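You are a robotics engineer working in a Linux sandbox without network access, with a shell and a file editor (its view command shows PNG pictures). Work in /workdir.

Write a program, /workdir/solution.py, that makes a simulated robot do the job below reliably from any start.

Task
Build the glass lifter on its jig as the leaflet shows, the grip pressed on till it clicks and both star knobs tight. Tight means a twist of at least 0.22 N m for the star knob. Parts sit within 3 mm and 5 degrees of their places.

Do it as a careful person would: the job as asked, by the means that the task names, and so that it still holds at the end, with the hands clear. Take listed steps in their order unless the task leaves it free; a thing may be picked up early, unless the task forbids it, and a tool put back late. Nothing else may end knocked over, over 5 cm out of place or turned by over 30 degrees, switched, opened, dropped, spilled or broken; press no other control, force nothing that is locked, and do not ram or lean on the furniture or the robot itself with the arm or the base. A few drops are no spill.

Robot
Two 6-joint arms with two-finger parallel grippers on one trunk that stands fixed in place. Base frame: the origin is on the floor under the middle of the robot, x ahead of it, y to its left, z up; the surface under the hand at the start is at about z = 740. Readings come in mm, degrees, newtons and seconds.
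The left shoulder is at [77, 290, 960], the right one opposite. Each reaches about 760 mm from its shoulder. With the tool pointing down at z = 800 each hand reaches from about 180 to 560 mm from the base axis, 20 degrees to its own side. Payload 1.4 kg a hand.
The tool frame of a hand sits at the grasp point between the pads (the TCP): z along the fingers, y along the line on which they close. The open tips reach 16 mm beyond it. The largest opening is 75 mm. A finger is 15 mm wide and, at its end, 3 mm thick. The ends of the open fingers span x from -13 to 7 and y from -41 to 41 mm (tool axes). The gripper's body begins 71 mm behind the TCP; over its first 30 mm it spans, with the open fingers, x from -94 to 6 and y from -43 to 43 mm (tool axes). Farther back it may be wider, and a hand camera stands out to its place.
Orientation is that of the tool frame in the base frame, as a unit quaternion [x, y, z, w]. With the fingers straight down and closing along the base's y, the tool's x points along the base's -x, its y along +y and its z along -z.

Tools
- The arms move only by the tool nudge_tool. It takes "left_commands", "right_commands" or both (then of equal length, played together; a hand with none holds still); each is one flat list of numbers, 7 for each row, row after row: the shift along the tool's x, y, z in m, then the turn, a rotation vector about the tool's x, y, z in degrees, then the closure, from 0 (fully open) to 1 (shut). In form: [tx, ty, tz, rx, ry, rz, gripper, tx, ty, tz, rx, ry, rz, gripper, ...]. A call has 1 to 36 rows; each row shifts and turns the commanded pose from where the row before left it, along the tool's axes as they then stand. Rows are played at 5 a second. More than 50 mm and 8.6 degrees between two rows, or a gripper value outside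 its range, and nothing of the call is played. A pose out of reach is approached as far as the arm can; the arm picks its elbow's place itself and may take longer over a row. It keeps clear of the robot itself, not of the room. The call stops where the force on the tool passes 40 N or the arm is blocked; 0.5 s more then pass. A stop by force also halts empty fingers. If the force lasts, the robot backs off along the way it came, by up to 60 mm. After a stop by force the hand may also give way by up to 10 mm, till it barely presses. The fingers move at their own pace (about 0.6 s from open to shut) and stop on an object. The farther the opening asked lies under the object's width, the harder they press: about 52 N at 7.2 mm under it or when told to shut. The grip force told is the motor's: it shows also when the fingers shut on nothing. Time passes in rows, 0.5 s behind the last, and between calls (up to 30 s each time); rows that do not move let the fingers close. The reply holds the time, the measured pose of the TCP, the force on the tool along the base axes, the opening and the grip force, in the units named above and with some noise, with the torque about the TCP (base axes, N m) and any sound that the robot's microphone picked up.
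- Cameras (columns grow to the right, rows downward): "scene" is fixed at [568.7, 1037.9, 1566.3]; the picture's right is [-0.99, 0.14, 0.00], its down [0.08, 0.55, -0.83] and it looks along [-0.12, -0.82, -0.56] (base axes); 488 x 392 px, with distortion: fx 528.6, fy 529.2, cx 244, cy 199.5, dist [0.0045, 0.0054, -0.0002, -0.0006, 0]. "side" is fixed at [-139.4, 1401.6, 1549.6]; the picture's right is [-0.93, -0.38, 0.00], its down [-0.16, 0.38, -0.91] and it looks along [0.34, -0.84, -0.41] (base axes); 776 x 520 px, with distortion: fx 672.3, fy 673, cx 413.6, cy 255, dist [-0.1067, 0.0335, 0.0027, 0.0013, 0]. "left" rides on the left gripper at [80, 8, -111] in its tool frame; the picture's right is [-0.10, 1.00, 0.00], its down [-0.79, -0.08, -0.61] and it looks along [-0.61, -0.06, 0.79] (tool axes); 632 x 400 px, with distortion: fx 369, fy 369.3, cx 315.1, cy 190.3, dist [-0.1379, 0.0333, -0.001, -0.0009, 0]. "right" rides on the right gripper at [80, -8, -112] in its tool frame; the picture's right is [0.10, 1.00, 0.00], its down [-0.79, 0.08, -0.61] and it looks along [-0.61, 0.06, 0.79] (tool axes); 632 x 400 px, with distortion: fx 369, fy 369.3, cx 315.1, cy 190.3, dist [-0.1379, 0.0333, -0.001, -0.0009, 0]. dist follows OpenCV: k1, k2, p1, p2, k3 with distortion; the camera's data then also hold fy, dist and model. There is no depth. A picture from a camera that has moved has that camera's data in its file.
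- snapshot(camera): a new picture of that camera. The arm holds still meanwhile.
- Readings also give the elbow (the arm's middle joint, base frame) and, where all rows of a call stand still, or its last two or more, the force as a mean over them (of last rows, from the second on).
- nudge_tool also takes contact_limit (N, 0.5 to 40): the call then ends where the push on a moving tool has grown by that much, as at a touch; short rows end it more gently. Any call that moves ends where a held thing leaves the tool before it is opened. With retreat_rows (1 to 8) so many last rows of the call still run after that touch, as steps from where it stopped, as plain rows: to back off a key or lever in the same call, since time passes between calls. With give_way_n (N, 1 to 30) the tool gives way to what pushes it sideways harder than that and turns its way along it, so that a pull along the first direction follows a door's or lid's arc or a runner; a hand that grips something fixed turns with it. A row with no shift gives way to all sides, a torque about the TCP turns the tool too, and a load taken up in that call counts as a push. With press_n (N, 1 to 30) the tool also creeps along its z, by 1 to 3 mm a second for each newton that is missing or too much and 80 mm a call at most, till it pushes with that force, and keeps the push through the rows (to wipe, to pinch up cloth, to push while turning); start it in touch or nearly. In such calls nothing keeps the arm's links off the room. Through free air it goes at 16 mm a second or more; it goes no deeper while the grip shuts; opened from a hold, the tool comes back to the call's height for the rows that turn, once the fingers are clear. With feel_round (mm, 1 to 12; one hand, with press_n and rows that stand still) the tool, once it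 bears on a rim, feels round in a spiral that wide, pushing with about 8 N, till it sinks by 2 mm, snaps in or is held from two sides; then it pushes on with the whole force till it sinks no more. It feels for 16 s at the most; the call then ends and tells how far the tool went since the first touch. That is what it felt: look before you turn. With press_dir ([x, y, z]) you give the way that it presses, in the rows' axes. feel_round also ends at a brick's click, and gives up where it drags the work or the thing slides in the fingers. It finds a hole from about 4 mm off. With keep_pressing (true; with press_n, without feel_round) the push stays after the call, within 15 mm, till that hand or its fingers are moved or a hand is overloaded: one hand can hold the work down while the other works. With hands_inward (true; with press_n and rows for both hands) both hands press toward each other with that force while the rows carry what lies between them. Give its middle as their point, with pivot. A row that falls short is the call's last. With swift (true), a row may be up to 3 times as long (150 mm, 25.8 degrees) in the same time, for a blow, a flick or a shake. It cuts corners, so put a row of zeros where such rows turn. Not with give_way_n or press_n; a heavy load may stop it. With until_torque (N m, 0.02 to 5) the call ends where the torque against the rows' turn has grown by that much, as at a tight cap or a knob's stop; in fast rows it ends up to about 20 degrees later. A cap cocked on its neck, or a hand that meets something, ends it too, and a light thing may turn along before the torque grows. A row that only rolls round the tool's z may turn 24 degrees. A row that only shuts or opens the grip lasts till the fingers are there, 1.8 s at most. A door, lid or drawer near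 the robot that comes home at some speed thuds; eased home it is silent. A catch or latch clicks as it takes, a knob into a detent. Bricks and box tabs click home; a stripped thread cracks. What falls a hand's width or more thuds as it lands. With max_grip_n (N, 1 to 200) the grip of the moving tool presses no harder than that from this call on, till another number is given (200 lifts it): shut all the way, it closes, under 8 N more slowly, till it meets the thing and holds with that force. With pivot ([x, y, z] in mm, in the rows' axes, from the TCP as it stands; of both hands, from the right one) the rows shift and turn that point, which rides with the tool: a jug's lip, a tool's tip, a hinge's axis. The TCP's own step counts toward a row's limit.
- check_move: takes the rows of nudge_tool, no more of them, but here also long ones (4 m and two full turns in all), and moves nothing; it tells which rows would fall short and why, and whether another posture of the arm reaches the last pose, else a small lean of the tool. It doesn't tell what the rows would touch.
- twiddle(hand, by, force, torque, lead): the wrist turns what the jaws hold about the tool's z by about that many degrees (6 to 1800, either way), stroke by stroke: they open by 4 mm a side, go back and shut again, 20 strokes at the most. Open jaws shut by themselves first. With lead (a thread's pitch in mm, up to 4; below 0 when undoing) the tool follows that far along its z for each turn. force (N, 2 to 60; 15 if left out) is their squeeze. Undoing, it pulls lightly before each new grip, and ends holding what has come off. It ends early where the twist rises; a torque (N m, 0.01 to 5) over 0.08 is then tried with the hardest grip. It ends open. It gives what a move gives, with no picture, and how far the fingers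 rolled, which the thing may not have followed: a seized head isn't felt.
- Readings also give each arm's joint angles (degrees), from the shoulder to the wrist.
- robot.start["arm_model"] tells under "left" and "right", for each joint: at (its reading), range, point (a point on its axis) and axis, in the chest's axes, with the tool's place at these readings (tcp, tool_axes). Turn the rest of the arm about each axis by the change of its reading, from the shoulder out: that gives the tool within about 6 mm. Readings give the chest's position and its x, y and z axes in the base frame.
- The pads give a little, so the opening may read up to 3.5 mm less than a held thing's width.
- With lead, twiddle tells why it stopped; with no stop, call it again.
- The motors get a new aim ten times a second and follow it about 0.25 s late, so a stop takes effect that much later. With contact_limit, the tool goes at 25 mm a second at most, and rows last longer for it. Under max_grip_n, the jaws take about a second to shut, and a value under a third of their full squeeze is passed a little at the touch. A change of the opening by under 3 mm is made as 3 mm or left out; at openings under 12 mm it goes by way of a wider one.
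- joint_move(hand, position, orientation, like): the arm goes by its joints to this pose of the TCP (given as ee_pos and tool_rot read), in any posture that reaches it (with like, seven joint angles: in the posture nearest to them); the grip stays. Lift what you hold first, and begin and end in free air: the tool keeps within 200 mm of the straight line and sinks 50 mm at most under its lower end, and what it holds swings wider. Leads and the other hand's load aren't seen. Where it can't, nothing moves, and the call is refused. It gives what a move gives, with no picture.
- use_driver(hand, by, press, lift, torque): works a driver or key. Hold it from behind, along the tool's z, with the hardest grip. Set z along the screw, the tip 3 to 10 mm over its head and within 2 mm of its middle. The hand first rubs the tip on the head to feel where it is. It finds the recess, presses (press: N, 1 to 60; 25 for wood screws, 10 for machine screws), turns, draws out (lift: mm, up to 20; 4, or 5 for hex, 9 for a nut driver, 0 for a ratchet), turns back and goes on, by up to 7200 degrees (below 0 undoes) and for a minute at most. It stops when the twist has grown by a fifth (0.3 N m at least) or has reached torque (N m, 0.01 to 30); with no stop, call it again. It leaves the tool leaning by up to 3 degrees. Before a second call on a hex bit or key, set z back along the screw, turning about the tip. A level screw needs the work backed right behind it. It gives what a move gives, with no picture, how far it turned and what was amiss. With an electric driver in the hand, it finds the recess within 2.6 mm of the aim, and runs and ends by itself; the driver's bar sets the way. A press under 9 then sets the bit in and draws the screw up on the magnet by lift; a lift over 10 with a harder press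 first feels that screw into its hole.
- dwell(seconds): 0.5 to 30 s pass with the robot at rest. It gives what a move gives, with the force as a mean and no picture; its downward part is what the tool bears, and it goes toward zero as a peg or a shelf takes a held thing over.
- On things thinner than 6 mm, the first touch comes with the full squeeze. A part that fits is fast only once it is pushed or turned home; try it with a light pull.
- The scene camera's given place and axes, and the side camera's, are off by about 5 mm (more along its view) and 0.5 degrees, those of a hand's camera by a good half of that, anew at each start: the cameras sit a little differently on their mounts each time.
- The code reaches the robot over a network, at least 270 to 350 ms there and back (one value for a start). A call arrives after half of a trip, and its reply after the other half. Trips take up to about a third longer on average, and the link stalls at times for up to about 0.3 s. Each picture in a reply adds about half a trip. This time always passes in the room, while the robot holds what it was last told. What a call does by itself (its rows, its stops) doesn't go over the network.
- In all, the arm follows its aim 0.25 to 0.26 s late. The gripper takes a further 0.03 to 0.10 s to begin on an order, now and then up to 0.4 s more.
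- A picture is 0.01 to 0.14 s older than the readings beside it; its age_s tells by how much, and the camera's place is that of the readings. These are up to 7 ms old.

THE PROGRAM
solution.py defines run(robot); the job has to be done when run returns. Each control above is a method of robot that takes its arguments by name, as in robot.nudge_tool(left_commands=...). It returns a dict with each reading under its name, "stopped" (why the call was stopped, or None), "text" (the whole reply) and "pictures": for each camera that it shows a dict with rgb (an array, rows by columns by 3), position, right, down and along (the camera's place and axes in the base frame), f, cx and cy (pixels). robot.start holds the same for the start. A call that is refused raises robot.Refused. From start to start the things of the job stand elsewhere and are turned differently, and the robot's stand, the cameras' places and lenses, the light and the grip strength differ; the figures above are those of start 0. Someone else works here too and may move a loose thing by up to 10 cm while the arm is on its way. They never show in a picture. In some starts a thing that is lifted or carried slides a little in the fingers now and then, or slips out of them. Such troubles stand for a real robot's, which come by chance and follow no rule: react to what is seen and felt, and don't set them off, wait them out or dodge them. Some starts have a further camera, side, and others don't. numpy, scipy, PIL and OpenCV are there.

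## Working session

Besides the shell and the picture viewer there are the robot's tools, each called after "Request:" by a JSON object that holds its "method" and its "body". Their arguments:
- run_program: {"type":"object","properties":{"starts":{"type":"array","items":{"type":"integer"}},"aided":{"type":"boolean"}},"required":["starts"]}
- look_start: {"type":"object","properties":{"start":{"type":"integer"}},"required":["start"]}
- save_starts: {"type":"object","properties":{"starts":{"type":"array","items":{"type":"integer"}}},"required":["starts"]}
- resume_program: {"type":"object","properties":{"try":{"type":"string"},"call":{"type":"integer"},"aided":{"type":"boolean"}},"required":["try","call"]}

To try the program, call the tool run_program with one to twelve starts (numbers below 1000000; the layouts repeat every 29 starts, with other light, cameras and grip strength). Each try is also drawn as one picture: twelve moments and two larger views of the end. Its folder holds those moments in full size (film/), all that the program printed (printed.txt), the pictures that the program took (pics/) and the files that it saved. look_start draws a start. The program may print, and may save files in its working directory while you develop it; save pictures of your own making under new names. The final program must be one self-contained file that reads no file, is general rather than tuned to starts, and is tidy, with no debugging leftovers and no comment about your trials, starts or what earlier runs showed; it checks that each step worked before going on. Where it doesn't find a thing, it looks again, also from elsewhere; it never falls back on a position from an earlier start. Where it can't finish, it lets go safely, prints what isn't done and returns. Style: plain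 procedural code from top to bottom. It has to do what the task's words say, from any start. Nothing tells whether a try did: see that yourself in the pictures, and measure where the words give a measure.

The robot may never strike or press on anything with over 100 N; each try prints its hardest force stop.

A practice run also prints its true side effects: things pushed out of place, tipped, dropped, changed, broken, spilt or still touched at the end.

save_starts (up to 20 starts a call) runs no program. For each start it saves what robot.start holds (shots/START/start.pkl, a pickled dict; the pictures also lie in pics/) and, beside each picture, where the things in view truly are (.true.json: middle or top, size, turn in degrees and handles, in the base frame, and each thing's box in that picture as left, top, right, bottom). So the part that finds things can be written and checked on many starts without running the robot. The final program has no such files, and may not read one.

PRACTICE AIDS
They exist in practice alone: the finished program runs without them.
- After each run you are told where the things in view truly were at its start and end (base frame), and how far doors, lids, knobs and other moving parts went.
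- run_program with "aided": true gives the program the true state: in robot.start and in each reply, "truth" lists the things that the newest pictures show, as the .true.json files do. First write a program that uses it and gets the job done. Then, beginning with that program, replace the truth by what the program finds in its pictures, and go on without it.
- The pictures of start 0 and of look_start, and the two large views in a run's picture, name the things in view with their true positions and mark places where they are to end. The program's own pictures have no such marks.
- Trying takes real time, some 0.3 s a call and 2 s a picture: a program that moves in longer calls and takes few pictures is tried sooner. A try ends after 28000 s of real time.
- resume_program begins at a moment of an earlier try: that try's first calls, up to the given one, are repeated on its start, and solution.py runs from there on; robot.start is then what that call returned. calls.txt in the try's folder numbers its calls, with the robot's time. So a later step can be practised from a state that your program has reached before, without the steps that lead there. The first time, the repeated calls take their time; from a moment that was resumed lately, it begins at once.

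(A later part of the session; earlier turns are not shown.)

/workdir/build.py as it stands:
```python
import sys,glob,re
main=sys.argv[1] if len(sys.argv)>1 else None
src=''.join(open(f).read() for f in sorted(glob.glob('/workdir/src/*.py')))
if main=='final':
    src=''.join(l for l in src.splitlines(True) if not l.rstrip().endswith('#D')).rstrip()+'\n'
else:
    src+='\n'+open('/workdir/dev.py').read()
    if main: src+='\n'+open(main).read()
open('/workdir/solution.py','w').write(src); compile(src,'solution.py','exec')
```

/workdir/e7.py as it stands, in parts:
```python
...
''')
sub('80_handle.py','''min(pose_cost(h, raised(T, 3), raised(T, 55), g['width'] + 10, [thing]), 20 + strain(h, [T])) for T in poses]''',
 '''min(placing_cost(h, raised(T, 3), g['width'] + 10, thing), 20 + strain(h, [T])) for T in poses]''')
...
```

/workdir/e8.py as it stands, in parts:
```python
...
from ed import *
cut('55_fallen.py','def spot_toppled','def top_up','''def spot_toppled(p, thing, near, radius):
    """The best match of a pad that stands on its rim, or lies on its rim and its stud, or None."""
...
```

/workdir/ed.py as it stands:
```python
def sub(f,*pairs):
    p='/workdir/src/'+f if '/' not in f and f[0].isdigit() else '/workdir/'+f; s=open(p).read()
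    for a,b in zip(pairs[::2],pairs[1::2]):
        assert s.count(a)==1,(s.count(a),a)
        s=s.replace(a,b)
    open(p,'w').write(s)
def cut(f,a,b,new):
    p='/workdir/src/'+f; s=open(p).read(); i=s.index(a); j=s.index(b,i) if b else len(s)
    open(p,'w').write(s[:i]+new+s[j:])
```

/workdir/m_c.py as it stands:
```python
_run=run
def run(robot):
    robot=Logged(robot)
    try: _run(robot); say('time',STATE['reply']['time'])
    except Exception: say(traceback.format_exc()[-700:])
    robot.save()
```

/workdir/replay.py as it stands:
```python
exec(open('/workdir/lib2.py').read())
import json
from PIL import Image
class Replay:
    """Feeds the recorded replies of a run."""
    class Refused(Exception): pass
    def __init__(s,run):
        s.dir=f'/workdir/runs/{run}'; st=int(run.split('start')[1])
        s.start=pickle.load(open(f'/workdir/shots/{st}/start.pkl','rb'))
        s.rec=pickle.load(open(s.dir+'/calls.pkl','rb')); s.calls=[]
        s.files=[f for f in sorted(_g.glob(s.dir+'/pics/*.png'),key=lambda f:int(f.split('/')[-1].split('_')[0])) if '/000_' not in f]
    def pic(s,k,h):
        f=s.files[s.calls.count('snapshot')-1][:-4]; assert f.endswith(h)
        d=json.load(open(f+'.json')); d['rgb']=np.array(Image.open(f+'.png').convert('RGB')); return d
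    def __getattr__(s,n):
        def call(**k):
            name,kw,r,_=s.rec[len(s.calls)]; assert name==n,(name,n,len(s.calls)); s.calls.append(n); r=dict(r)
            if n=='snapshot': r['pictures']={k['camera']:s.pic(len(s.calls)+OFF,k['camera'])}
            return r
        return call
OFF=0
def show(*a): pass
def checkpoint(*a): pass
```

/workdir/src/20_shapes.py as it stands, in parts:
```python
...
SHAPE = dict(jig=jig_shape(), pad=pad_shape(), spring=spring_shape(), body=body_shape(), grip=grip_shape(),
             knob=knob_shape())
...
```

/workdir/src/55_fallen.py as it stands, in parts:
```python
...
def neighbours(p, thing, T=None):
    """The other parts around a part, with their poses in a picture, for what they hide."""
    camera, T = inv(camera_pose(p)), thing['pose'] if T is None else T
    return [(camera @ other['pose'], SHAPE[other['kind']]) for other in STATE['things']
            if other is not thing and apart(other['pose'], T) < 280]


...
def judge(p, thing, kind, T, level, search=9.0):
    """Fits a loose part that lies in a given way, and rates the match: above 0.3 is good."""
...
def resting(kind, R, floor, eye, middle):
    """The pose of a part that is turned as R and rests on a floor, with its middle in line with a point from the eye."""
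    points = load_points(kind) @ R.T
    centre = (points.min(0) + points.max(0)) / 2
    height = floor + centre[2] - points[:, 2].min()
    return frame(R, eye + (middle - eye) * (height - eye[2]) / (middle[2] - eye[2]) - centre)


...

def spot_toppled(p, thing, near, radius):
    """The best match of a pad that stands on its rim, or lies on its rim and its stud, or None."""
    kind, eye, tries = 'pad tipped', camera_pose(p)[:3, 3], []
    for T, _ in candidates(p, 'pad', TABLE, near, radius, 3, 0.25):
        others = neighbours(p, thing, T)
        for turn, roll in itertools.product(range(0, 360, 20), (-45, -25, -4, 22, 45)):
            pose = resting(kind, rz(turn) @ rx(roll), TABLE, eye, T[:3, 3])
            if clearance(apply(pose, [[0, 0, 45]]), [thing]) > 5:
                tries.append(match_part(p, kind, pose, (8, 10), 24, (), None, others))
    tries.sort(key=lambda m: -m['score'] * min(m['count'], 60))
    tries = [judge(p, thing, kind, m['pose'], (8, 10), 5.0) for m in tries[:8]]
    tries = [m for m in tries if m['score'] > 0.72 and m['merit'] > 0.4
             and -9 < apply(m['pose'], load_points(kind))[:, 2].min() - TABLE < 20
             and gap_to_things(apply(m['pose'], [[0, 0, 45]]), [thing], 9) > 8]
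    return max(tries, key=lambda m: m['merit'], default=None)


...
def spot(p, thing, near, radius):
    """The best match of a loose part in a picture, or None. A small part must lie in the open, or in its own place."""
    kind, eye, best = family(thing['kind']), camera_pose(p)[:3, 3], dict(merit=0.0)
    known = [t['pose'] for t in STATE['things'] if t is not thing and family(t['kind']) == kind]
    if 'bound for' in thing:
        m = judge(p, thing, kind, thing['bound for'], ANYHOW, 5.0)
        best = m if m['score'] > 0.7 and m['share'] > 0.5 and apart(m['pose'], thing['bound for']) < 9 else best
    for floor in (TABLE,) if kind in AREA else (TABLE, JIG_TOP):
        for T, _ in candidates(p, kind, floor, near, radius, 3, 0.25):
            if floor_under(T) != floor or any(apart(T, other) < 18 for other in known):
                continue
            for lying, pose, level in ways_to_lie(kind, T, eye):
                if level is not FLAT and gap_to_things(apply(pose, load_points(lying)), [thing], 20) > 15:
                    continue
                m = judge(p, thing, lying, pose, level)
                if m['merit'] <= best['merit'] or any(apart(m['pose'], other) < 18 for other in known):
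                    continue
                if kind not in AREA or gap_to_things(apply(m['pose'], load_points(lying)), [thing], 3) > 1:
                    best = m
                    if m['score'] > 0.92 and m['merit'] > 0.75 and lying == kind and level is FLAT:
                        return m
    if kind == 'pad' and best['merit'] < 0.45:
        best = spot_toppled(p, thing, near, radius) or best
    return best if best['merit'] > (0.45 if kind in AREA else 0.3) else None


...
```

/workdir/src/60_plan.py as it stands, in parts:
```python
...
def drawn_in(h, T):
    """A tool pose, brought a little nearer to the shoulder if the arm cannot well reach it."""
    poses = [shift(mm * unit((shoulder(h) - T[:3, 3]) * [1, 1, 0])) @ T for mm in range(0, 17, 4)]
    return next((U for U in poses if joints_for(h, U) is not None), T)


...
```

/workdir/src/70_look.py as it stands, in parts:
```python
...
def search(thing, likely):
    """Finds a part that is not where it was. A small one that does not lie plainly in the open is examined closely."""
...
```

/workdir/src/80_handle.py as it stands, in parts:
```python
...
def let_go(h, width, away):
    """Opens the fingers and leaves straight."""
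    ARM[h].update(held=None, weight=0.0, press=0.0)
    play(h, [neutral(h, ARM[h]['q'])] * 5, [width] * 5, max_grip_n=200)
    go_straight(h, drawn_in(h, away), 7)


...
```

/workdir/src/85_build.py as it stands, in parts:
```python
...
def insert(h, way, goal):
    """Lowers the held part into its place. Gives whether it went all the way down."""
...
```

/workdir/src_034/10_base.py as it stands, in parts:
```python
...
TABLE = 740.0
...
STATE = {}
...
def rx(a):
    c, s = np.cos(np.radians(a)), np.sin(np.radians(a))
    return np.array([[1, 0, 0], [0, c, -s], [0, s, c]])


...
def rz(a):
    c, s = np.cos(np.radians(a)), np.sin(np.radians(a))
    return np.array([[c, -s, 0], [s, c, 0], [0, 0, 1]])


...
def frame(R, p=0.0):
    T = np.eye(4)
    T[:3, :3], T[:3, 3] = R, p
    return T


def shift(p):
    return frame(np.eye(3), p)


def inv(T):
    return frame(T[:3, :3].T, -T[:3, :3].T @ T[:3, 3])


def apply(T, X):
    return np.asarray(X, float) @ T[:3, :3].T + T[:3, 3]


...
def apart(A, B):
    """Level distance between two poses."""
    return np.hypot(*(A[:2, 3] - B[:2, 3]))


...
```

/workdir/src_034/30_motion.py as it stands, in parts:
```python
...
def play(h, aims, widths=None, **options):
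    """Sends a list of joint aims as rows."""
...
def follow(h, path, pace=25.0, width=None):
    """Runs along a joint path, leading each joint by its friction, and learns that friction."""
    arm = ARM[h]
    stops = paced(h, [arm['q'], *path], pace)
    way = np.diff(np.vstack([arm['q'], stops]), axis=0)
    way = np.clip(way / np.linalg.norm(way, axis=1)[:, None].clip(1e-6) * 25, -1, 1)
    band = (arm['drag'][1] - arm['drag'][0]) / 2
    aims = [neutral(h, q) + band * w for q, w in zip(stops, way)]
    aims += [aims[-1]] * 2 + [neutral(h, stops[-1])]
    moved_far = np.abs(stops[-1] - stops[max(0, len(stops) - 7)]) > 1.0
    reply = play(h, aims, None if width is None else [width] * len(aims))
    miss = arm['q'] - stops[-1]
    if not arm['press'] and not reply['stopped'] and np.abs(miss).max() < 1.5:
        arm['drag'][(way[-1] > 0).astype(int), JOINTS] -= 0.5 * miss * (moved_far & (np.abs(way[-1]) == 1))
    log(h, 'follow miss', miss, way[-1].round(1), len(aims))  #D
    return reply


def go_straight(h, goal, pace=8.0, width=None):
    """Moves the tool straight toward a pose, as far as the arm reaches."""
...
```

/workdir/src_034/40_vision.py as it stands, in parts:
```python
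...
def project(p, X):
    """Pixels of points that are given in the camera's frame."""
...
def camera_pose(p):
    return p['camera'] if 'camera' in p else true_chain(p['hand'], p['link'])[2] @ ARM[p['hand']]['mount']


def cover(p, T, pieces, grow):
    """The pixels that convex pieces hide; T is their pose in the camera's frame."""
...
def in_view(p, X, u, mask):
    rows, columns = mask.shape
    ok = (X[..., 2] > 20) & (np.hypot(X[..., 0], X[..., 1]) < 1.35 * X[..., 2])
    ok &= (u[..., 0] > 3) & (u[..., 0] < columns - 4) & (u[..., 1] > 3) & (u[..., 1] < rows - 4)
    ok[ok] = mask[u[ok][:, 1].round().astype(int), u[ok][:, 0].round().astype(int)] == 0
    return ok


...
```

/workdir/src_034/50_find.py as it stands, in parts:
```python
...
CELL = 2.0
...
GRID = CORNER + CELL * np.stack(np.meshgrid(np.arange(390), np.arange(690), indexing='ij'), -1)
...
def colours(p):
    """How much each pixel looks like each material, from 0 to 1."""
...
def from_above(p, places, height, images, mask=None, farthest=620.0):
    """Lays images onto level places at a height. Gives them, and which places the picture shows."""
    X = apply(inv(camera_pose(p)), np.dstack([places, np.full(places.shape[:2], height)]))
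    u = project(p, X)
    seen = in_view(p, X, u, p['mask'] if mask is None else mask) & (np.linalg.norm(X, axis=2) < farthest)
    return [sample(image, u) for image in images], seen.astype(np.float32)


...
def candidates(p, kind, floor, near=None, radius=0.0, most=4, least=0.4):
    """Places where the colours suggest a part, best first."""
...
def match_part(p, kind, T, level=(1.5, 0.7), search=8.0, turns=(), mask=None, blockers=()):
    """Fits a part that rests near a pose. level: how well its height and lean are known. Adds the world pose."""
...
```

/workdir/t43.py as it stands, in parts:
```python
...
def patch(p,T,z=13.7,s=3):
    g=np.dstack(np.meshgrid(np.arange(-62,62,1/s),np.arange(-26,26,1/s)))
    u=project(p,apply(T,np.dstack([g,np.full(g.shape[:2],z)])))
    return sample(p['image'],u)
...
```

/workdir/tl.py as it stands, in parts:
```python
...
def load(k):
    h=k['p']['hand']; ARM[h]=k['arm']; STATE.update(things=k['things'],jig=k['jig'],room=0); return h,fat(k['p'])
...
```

View /workdir/tmp/m.png

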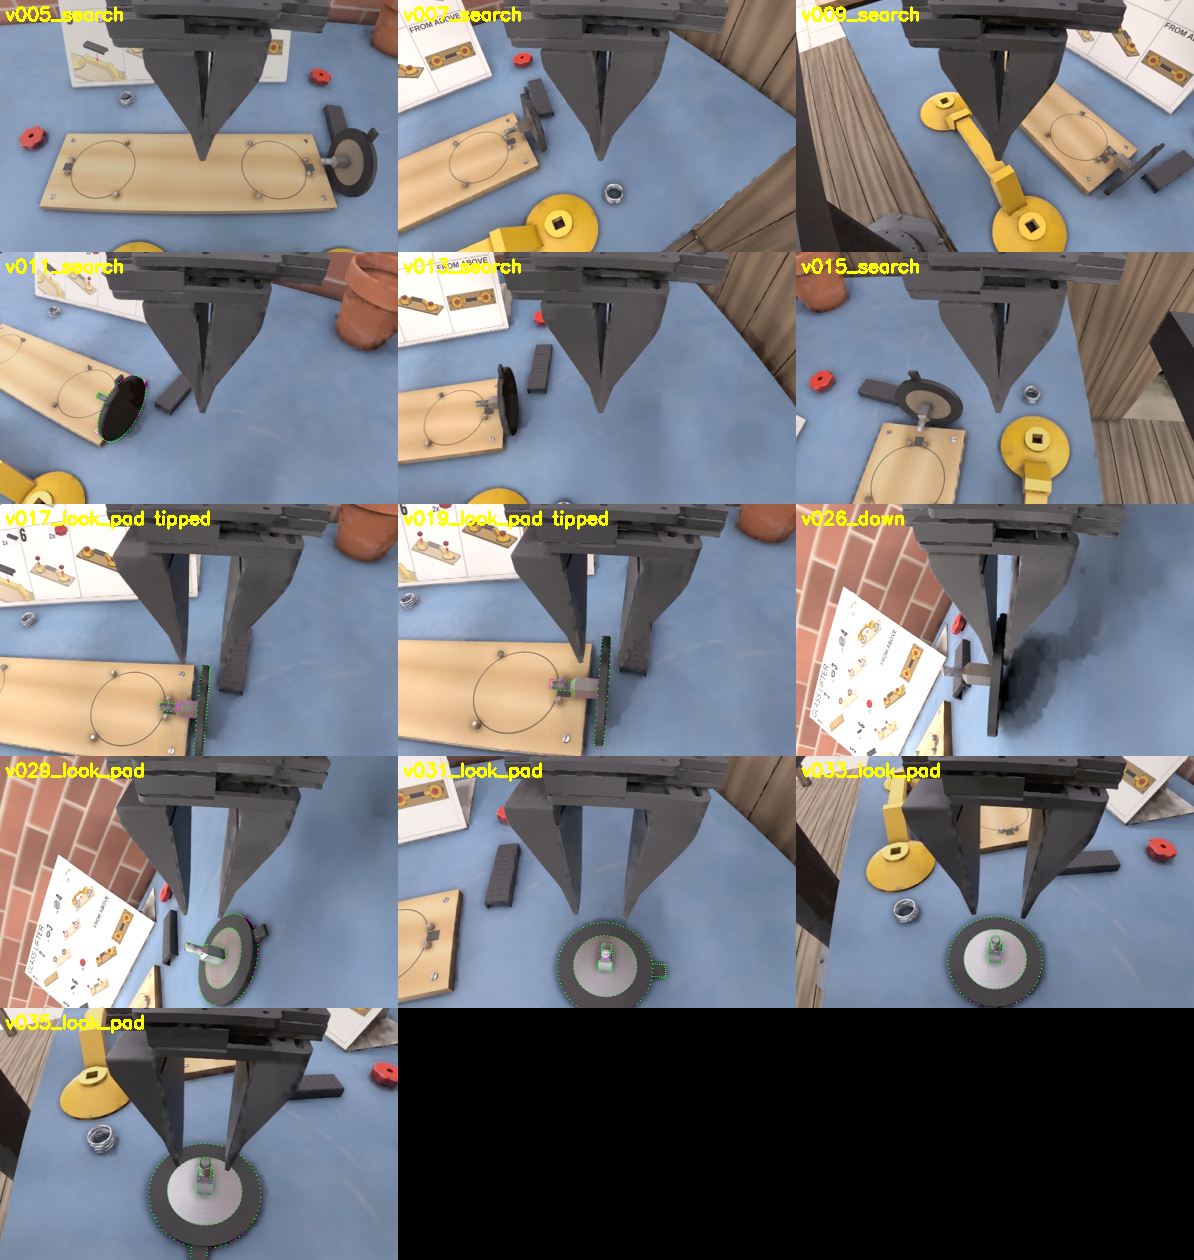

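```bash
cd /workdir && cat > t74.py <<'E'
exec(open('tl.py').read())
C=pickle.load(open('runs/034_start25/calls.pkl','rb'))
for i in range(434,441):
    n,k,r,a=C[i]
    if n!='snapshot': print(i+1,n,r['left_ee_pos'],r['left_width'],r['left_force'],r['left_ft_torque'],r['left_joint angles'],'prev aim',a['left'])
n,k,r,a=C[437]; rows=np.array(k['left_commands']).reshape(-1,7); print(rows*[1000,1000,1000,1,1,1,1])
C=pickle.load(open('runs/036_start25/calls.pkl','rb'))
for i in range(0,6):
    n,k,r,a=C[i]
    if n!='snapshot': print(i+1,n,r['left_ee_pos'],r['left_width'],r['left_force'],r['left_joint angles'])
E
python t74.py; rm -f tmp/m.png; python - <<'E'
import cv2,numpy as np,glob
fs=['runs/034_start25/v430_held.jpg','runs/034_start25/v440_placed.jpg']+sorted(glob.glob('runs/036_start25/v00*search.jpg'))[:1]
cv2.imwrite('tmp/m.png',np.hstack([cv2.resize(cv2.imread(f),None,fx=.5,fy=.5) for f in fs]))
E
```

```text
435 nudge_tool [505.6, -22.2, 822.7] 40.5 [1.2, -1.3, 0.8] [-0.06, -0.14, -0.03] [35.0, 68.2, 0.0, 34.1, 59.7, 88.3, 3.8] prev aim [-34.69  63.43 -50.34 -33.67  -2.29   3.91]
436 nudge_tool [505.8, -21.6, 822.5] 40.5 [0.8, -1.8, 1.7] [-0.05, -0.18, -0.02] [34.9, 67.8, 0.0, 35.0, 59.1, 88.2, 3.8] prev aim [-35.21  66.81 -54.06 -31.47  -1.53   3.79]
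437 nudge_tool [506.0, -21.3, 823.4] 53.4 [1.1, -0.9, -0.6] [0.0, 0.01, 0.0] [34.9, 67.6, 0.0, 35.1, 59.1, 88.3, 3.8] prev aim [-35.05  68.55 -54.92 -30.45  -1.58   3.59]
438 nudge_tool [474.8, 2.1, 795.2] 53.4 [1.6, -2.0, -0.8] [0.02, -0.01, 0.02] [34.7, 71.8, 0.0, 32.7, 68.0, 88.0, 3.8] prev aim [-34.94  67.05 -54.57 -31.58  -1.82   3.63]
439 joint_move [467.2, 6.5, 778.3] 53.4 [3.5, -2.1, -0.1] [0.03, 0.05, -0.02] [34.8, 74.0, 0.0, 32.5, 68.8, 87.9, 3.8] prev aim [-34.83  70.21 -69.88 -19.12  -1.83   3.66]
441 nudge_tool [261.6, 499.6, 953.7] 53.4 [-0.2, 0.4, 0.4] [-0.03, 0.01, -0.02] [-44.9, 7.1, 0.0, 102.3, 64.9, 87.9, -6.6] prev aim [-34.7   71.13 -56.87 -22.65  -2.     3.64]
[[  9.     4.23   8.87   0.6    2.1   -1.23   0.29]
 [ -0.14   0.16  -2.94   0.05   0.21  -0.11   0.29]
 [ -1.12  -2.79  -5.14  -0.75  -0.     1.04   0.29]
 [ -1.34  -0.37  -4.86  -0.08   0.     0.08   0.29]
 [ -1.19  -0.21  -4.32  -0.     0.01  -0.     0.29]
 [ -1.04  -0.19  -3.86  -0.     0.01  -0.     0.29]
 [ -0.91  -0.16  -3.54  -0.     0.01  -0.     0.29]
 [ -0.78  -0.16  -2.86  -0.     0.01  -0.     0.29]
 [ -0.68  -0.11  -2.82  -0.     0.01  -0.     0.29]
 [ -0.55  -0.14  -2.    -0.     0.01   0.     0.29]
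 [ -0.45  -0.07  -1.93  -0.     0.01  -0.     0.29]
 [ -0.22  -0.04  -1.13  -0.     0.    -0.     0.29]
 [ -0.06  -0.01  -0.32  -0.     0.    -0.     0.29]
 [  0.     0.     0.     0.     0.     0.     0.29]
 [  0.     0.     0.     0.     0.     0.     0.29]
 [ -8.65  -1.07 -11.84   0.13  -2.06   0.07   0.29]]
1 joint_move [470.1, 3.8, 783.9] 53.4 [-1.8, 1.5, -0.1] [34.8, 73.0, 0.0, 33.0, 68.0, 87.8, 3.8]
2 joint_move [470.1, 3.7, 783.9] 53.4 [-1.7, 0.3, -0.4] [34.8, 73.0, 0.0, 33.0, 68.1, 87.8, 3.8]
3 nudge_tool [447.4, 32.9, 857.2] 0.0 [-0.7, 0.1, -0.2] [35.5, 53.0, 0.0, 54.9, 65.3, 87.1, -21.4]
4 joint_move [447.9, 33.0, 857.4] 0.0 [0.9, -1.4, -0.2] [35.5, 53.0, 0.0, 54.7, 65.3, 87.0, -21.4]
6 nudge_tool [259.3, 497.8, 952.6] 0.0 [-0.3, -0.8, 0.8] [-44.9, 7.3, 0.0, 102.4, 65.6, 87.9, -6.6]
```

View /workdir/tmp/m.png

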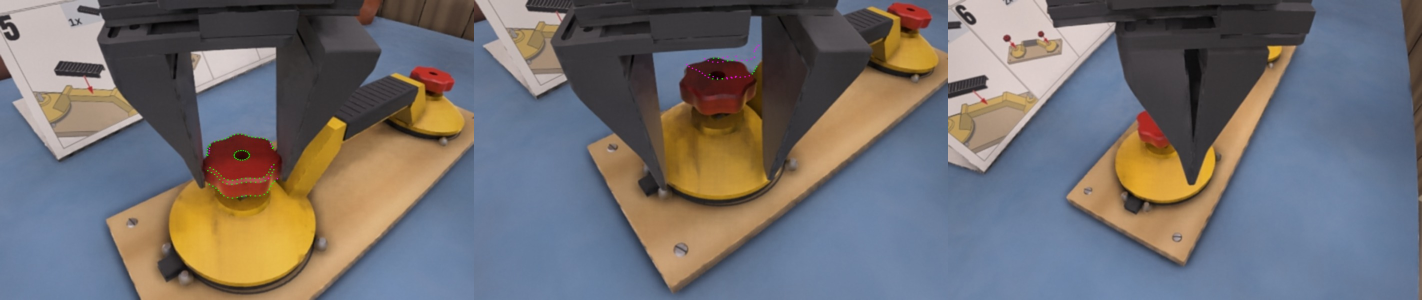

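```bash
cd /workdir && cat > e9.py <<'E'
import sys; sys.path.insert(0,'/workdir')
from ed import *
sub('30_motion.py','''    reply = play(h, aims, None if width is None else [width] * len(aims))
''','''    late = np.arange(len(aims)) >= min(len(aims) - 3, 6)
    reply = play(h, aims, None if width is None else np.where(late, width, arm['asked']))
''')
sub('30_motion.py','''    """Runs along a joint path, leading each joint by its friction, and learns that friction."""''',
 '''    """Runs along a joint path, leading each joint by its friction, and learns that friction. The fingers go to a new
    width once the hand is under way."""''')
sub('80_handle.py','''    go_straight(h, drawn_in(h, away), 7)''','''    if go_straight(h, drawn_in(h, away), 7)['stopped']:
        go_straight(h, drawn_in(h, away), 7)''')
E
python e9.py; python build.py m_c.py; cat > t73.py <<'E'
exec(open('tl.py').read())
S,A=pickle.load(open('runs/034_start26/cp_slip42.pkl','rb'))
for run in ('034_start26','035_start26'):
  for k in pickle.load(open(f'runs/{run}/kept.pkl','rb')):
    if k['name'] in('search','slip'):
        h,p=load(k); STATE.update(room=S['room'],bare=S['bare']); th=[t for t in k['things'] if t['kind']=='pad' and 'bound for' in t][0]
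        eye=camera_pose(p)[:3,3]; X=apply(inv(camera_pose(p)),[[489,-290,785.]])
        if not in_view(p,X,project(p,X),p['mask'])[0]: continue
        out=[]
        for T,s in candidates(p,'pad',TABLE+40,None,0,5,0.1):
            out.append((round(apart(T,shift([489,-290,0]))),round(float(s),2)))
        print(run,k['call'],out)
E
python t73.py
```

```text
034_start26 43 [(38, 0.44), (355, 0.43), (132, 0.16), (190, 0.11), (252, 0.11)]
034_start26 47 [(283, 0.39), (174, 0.36), (40, 0.26), (140, 0.18), (412, 0.13)]
034_start26 51 [(210, 0.42), (365, 0.37), (12, 0.35), (425, 0.27), (73, 0.22)]
034_start26 53 [(6, 0.65), (327, 0.31), (253, 0.29), (269, 0.19), (127, 0.18)]
034_start26 65 [(193, 0.48), (245, 0.39), (585, 0.28), (287, 0.23), (65, 0.2)]
034_start26 73 [(218, 0.55), (340, 0.4), (469, 0.28), (352, 0.26), (21, 0.23)]
035_start26 5 [(513, 0.47), (213, 0.45), (46, 0.35), (354, 0.21), (428, 0.2)]
035_start26 7 [(197, 0.5), (60, 0.38), (236, 0.34), (100, 0.19), (190, 0.11)]
035_start26 9 [(196, 0.5), (255, 0.43), (288, 0.24), (66, 0.2), (444, 0.17)]
035_start26 11 [(25, 0.44), (303, 0.38), (231, 0.28), (367, 0.27), (89, 0.24)]
035_start26 13 [(198, 0.5), (355, 0.34), (262, 0.33), (138, 0.18), (60, 0.13)]
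035_start26 15 [(6, 0.25), (121, 0.21), (277, 0.18), (214, 0.14), (159, 0.13)]
```

```bash
cd /workdir && cat > e10.py <<'E'
import sys; sys.path.insert(0,'/workdir')
from ed import *
cut('55_fallen.py','def spot_toppled','    tries.sort(','''def grey_patches(p, thing):
    """The middles of the largest grey patches above the open table that are none of the other parts."""
    grey, camera = colours(p)['grey'].copy(), inv(camera_pose(p))
    for other in STATE['things']:
        grey[cover(p, camera @ other['pose'], SHAPE[other['kind']]['corners'] if other is not thing else [], 2) > 0] = 0
    (grey,), seen = from_above(p, GRID, TABLE + 40, [grey])
    grey = ((grey > 0.5) * seen * STATE['bare'] * (STATE['room'] <= TABLE)).astype(np.uint8)
    count, labels = cv2.connectedComponents(cv2.morphologyEx(grey, cv2.MORPH_OPEN, np.ones((3, 3), np.uint8)))
    patches = sorted((GRID[labels == k] for k in range(1, count)), key=len, reverse=True)
    return [np.r_[patch.mean(0), TABLE + 40] for patch in patches[:3] if len(patch) * CELL ** 2 > 600]


def spot_toppled(p, thing):
    """The best match of a pad that stands on its rim, or lies on its rim and its stud, or None."""
    kind, eye, tries = 'pad tipped', camera_pose(p)[:3, 3], []
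    for middle in grey_patches(p, thing):
        others = neighbours(p, thing, shift(middle))
        for turn, roll in itertools.product(range(0, 360, 20), (-45, -25, -4, 22, 45)):
            pose = resting(kind, rz(turn) @ rx(roll), TABLE, eye, middle)
            tries.append(match_part(p, kind, pose, (8, 10), 20, (), None, others))
''')
sub('55_fallen.py','''    if kind == 'pad' and best['merit'] < 0.45:
        best = spot_toppled(p, thing, near, radius) or best''','''    if kind == 'pad' and best['merit'] < 0.45:
        best = spot_toppled(p, thing) or best''')
E
python e10.py; python build.py m_c.py; cat > t73.py <<'E'
exec(open('tl.py').read())
S,A=pickle.load(open('runs/034_start26/cp_slip42.pkl','rb'))
for run in ('034_start26','035_start26'):
  for k in pickle.load(open(f'runs/{run}/kept.pkl','rb')):
    if k['name'] in('search','slip'):
        h,p=load(k); STATE.update(room=S['room'],bare=S['bare']); th=[t for t in k['things'] if t['kind']=='pad' and 'bound for' in t][0]
        eye=camera_pose(p)[:3,3]; X=apply(inv(camera_pose(p)),[[489,-290,785.]])
        t0=time.time(); m=spot_toppled(p,th)
        print(run,k['call'],in_view(p,X,project(p,X),p['mask'])[0],[round(apart(shift(g),shift([489,-290,0]))) for g in grey_patches(p,th)],m and (m['pose'][:3,3].round(),m['pose'][:3,1],round(m['score'],2),m['count'],round(float(m['merit']),2)),round(time.time()-t0,1))
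E
python t73.py
```

```text
034_start26 43 True [336, 22, 247] None 12.3
034_start26 47 True [218, 16, 391] (array([ 486., -284.,  739.]), array([ 0.  , -1.  , -0.07]), 0.79, 74, 0.55) 13.2
034_start26 49 False [257, 357] None 9.8
034_start26 51 True [262, 9, 364] (array([ 489., -285.,  740.]), array([-0.01, -1.  , -0.07]), 0.84, 129, 0.71) 12.1
034_start26 53 True [8, 228, 92] (array([ 489., -285.,  740.]), array([-0.01, -1.  , -0.07]), 0.86, 131, 0.7) 11.6
034_start26 55 False [255, 337, 250] None 12.6
034_start26 58 False [587, 520] None 8.4
034_start26 60 False [836, 471] None 7.3
034_start26 63 False [443] None 4.2
034_start26 65 True [211, 11, 517] (array([ 484., -286.,  744.]), array([-0.02, -1.  , -0.07]), 0.86, 88, 0.65) 12.3
034_start26 68 False [713, 577] None 8.4
034_start26 71 False [292] None 3.9
034_start26 73 True [284, 385, 309] None 13.6
035_start26 5 True [396, 11, 566] (array([ 491., -287.,  738.]), array([0.01, 1.  , 0.07]), 0.82, 67, 0.53) 11.8
035_start26 7 True [207, 19] (array([ 487., -283.,  742.]), array([-0.02, -1.  , -0.07]), 0.82, 84, 0.52) 8.3
035_start26 9 True [217, 14] (array([ 487., -286.,  741.]), array([-0.02, -1.  , -0.07]), 0.79, 85, 0.52) 7.6
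035_start26 11 True [280, 17, 61] (array([ 489., -285.,  744.]), array([-0.01, -1.  , -0.07]), 0.77, 73, 0.52) 11.3
035_start26 13 True [212, 15, 51] (array([ 494., -281.,  735.]), array([ 0.01, -1.  , -0.05]), 0.74, 72, 0.43) 10.8
035_start26 15 True [8] (array([ 488., -286.,  738.]), array([-0.01, -1.  , -0.07]), 0.81, 122, 0.47) 4.2
```

```bash
cd /workdir && python - <<'E'
import sys; sys.path.insert(0,'/workdir')
from ed import *
sub('55_fallen.py',"""[judge(p, thing, kind, m['pose'], (8, 10), 5.0) for m in tries[:8]]""","""[judge(p, thing, kind, m['pose'] @ frame(rz(turn)), (8, 10), 5.0) for m in tries[:8] for turn in (0, 180)]""")
E
python build.py m_c.py; python t73.py | grep True | cut -c1-150
```

```text
034_start26 43 True [336, 22, 247] None 8.4
034_start26 47 True [218, 16, 391] (array([ 486., -284.,  739.]), array([ 0.  , -1.  , -0.07]), 0.79, 74, 0.55) 8.6
034_start26 51 True [262, 9, 364] (array([ 489., -285.,  740.]), array([-0.01, -1.  , -0.07]), 0.85, 129, 0.72) 11.6
034_start26 53 True [8, 228, 92] (array([ 489., -285.,  740.]), array([-0.01, -1.  , -0.07]), 0.86, 132, 0.71) 12.3
034_start26 65 True [211, 11, 517] (array([ 484., -286.,  744.]), array([-0.02, -1.  , -0.07]), 0.86, 88, 0.65) 12.2
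034_start26 73 True [284, 385, 309] None 12.9
035_start26 5 True [396, 11, 566] (array([ 491., -287.,  739.]), array([-0.01, -1.  , -0.07]), 0.86, 132, 0.61) 11.5
035_start26 7 True [207, 19] (array([ 487., -283.,  742.]), array([-0.02, -1.  , -0.07]), 0.82, 84, 0.52) 9.1
035_start26 9 True [217, 14] (array([ 487., -286.,  741.]), array([-0.02, -1.  , -0.07]), 0.79, 85, 0.52) 8.6
035_start26 11 True [280, 17, 61] (array([ 489., -285.,  744.]), array([-0.01, -1.  , -0.07]), 0.77, 73, 0.52) 11.9
035_start26 13 True [212, 15, 51] (array([ 494., -281.,  735.]), array([ 0.01, -1.  , -0.05]), 0.74, 72, 0.43) 14.2
035_start26 15 True [8] (array([ 488., -286.,  738.]), array([-0.01, -1.  , -0.07]), 0.84, 125, 0.52) 5.3
```

```bash
cd /workdir && python build.py final && wc solution.py && awk 'length>120{print FILENAME":"FNR": "length}' solution.py | wc -l && for f in src/*.py; do awk -v f=$f 'length>120 && $0 !~ /#D$/ {print f":"FNR":"$0}' $f; done | cut -c5- ; python - <<'E'
import ast,re
s=open('solution.py').read(); t=ast.parse(s)
names=[n.name for n in t.body if isinstance(n,(ast.FunctionDef,ast.ClassDef))]
for n in t.body:
    if isinstance(n,ast.Assign):
        for x in n.targets:
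            names+=[y.id for y in ast.walk(x) if isinstance(y,ast.Name)]
used={}
for n in ast.walk(t):
    if isinstance(n,ast.Name) and isinstance(n.ctx,ast.Load): used[n.id]=used.get(n.id,0)+1
print('unused',[n for n in names if n not in used])
for f in ast.walk(t):
    if isinstance(f,ast.FunctionDef):
        st={n.id for n in ast.walk(f) if isinstance(n,ast.Name) and isinstance(n.ctx,ast.Store)}|{a.arg for a in f.args.args}
        ld={n.id for n in ast.walk(f) if isinstance(n,ast.Name) and isinstance(n.ctx,ast.Load)}
        if st-ld-{'_'}: print(f.name,st-ld-{'_'})
print([f.name for f in t.body if isinstance(f,ast.FunctionDef) and not ast.get_docstring(f)])
E
python build.py m_c.py
```

```text
  2471  16506 119602 solution.py
39
20_shapes.py:94:    rest = (tab, shank) if upright else (loft([circle(7, z, n=16) for z in (PAD_THICK, SHANK_TOP)], ANY, 0.4, crease=0),)
20_shapes.py:141:PINS = both_ends(join(*(drawn(circle(2.1, 6, n=10) + [SEAT, 0, 0] + 50 * rz(a)[:, 0], GREY) for a in (12.4, 125, -125, -12.4))))
20_shapes.py:149:            'grip tipped': 360.0, 'grip flipped': 180.0, 'knob tipped': 360.0, 'knob flipped': 360 / 7, 'pad tipped': 360.0}
40_vision.py:101:    line = 0.75 * (tinted[:, 8:] + tinted[:, :-8]) - 1.5 * tinted[:, 4:-4] - 0.45 * np.abs(tinted[:, 8:] - tinted[:, :-8])
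40_vision.py:210:        A, b = prior.copy(), -prior @ np.r_[ARM['left']['errors'] - ARM_MEAN, ARM['right']['errors'] - ARM_MEAN, 0, 0, 0]
50_find.py:110:    return [dict(match_part(p, kind, T, turns=TURNS.get(kind, ())), colour=colour) for T, colour in candidates(p, kind, TABLE)]
55_fallen.py:45:    return own[inside & free].sum() / ((inside & free).sum() + 20) - own[around & free].sum() / ((around & free).sum() + 20)
55_fallen.py:55:    afloat = level is not FLAT and kind != 'pad tipped' and gap_to_things(apply(m['pose'], load_points(kind)), [thing], 8) > 6
55_fallen.py:63:    doubts = (kind in LYING) + 1.5 * (kind == 'knob flipped') + (level is not FLAT) + 3 * (kind == 'pad' and tab_count(m) < 2)
55_fallen.py:68:    """The pose of a part that is turned as R and rests on a floor, with its middle in line with a point from the eye."""
57_stray.py:14:        return np.any([0 * p['mask'], *(cover(p, camera @ t['pose'], SHAPE[t['kind']]['corners'][pieces], grow) for t in others)], 0)
57_stray.py:60:    """The points around a place that pictures from several sides all show as the part; None if that is no part's bulk."""
57_stray.py:62:    X = np.stack(np.meshgrid(near[0] + span, near[1] + span, np.arange(TABLE + 1, TABLE + 90, GRAIN), indexing='ij'), -1)
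57_stray.py:111:    middle, half = middle + R @ (low + high) / 2, np.minimum((high - low) / 2 + 1, (50, 17, 13) if own == 'grip' else radius)
57_stray.py:112:    boxes = [(R @ rx(roll), half, own != 'grip', np.eye(4)) for roll in ((0, 15, -15, 28, -28) if own == 'grip' else (0,))]
57_stray.py:119:        SHAPE[kind], LYING[kind], SYMMETRY[kind], TOP[kind] = loft([ring, ring + 2 * half * UP], ANY), upright, 360.0, 2 * half[2]
60_plan.py:126:    alike = [hand == h and apart(T, U) < 30 and np.trace(T[:3, :3].T @ U[:3, :3]) > 2.8 for hand, U in thing.get('tried', ())]
60_plan.py:143:        if 'stray' in kind and costs[index] < np.inf and clearance(apply(T, hand_points(h, g['width'] - 9)), [thing]) < 1:
60_plan.py:150:    """The cheapest way to move a part to a goal, if any, in one go: cost, hand and grasp. exact: it must be level there."""
60_plan.py:174:    return (cv2.distanceTransform(free, cv2.DIST_L2, 5) - cv2.distanceTransform(1 - free, cv2.DIST_L2, 5))[1:-1, 1:-1] * CELL
60_plan.py:181:    reach = [[np.linalg.norm(GRID - shoulder(h)[:2], axis=2) if np.linalg.norm(T[:2, 3] - shoulder(h)[:2]) < 680 else 9e3
60_plan.py:211:    """Where, from a part's middle, fingers that are turned as R meet it when they come along a line beside that middle."""
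60_plan.py:247:    """Plans how to draw a part nearer or into the open: cost, hand, turn of the tool, way, line and length of the pull."""
60_plan.py:251:    for h, lean, roll, bearing in itertools.product(HANDS, (0, 20, 30, 38, 45, 51, 56, 61), range(-105, 106, 15), (-20, 0, 20)):
60_plan.py:257:        for swerve, aside in itertools.product((0, -12, 12) if lean else (0, 180), (0, -22, 22) if family(kind) == 'grip' else (0,)):
60_plan.py:293:        free = [min(clearance(apply(true_chain(h, q)[2], points), ignore), off_shelf(h, q) + 16) for q in (start, *path)]
70_look.py:112:        if m and (m['merit'] > (0.7 if kind in AREA else 0.45) or any(apart(m['pose'], o['pose']) < 8 for o in found[:-1])):
80_handle.py:51:        grip_on = thing['pose'] @ frame(rz(yaw_of(inv(thing['pose']) @ planned))) if len(g['turns']) > 4 else thing['pose']
80_handle.py:53:        if apart(goal, planned @ grasp) > 12 or abs(yaw_of(inv(planned) @ grip_on)) > 8 or joints_for(h, goal, 3) is None:
80_handle.py:151:    if np.abs(untwist(inv(arm['first in hand']) @ arm['in hand']) / [9, 9, 0.55 * DEPTH[arm['held']['kind']], 14, 14, 90]).max() > 1:
80_handle.py:207:            T = frame(rz(turn + yaw_of(home) - yaw_of(R @ in_hand[:3, :3])), [*place, TABLE]) @ frame(R, -np.array(middle))
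80_handle.py:211:                options.append((cost + (full - tilt) / 4 + drop / 2 + crowded / 6 + 20 * (crowded > 29), T, full - tilt, drop))
85_build.py:61:    whole['edges'][:, WEIGHT] /= np.maximum(1, np.linalg.norm(apply(expected, whole['edges'][:, POINT]), axis=1) / 260) ** 2
85_build.py:62:    m = max((fit(p, expected, whole, [along, 3, 1.5, 0.5, 0.5, 0.7], expected @ shift([0, aside, 0]), reaches, None, blockers)
85_build.py:155:    m = max((match_part(p, kind, expected, level, search, turns, None, others) for search in (1.5, 5)), key=lambda tried: tried['score'])
85_build.py:268:    """Helps a part that no hand can take: draws it to a better place, or else puts its nearest loose neighbour aside."""
85_build.py:273:        gap = np.linalg.norm(apply(other['pose'], load_points(other['kind']))[:, :2] - thing['pose'][:2, 3], axis=1).min()
85_build.py:337:    """Puts one more part of a kind in its place, righting, regripping or drawing it nearer as needed. Gives the part."""
85_build.py:396:                best = max(best, (stroke + 0.2 * room - 1.5 * pitch, h, pitch, turns[first] - (room - stroke) / 2, stroke))
unused ['run']
in_view {'p'}
set_right {'cost'}
mount {'cost'}
screw_down {'reply'}
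build {'number'}
['rx', 'ry', 'rz', 'rotm', 'rotvec', 'frame', 'shift', 'inv', 'apply', 'twist', 'untwist', 'unit', 'yaw_of', 'lean_of', 'wrap', 'between', 'shoulder', 'forward', 'true_chain', 'tool_pose', 'circle', 'oblong', 'join', 'moved', 'both_ends', 'jig_shape', 'spring_shape', 'body_shape', 'grip_shape', 'knob_shape', 'family', 'load_points', 'sample', 'camera_pose', 'mask_hand', 'snapshot', 'in_view', 'warmth', 'grown', 'on_jig', 'floor_under', 'map_at', 'backed_off', 'raised', 'park', 'shown_from', 'loose', 'set_mounted', 'distance_out', 'run']
```

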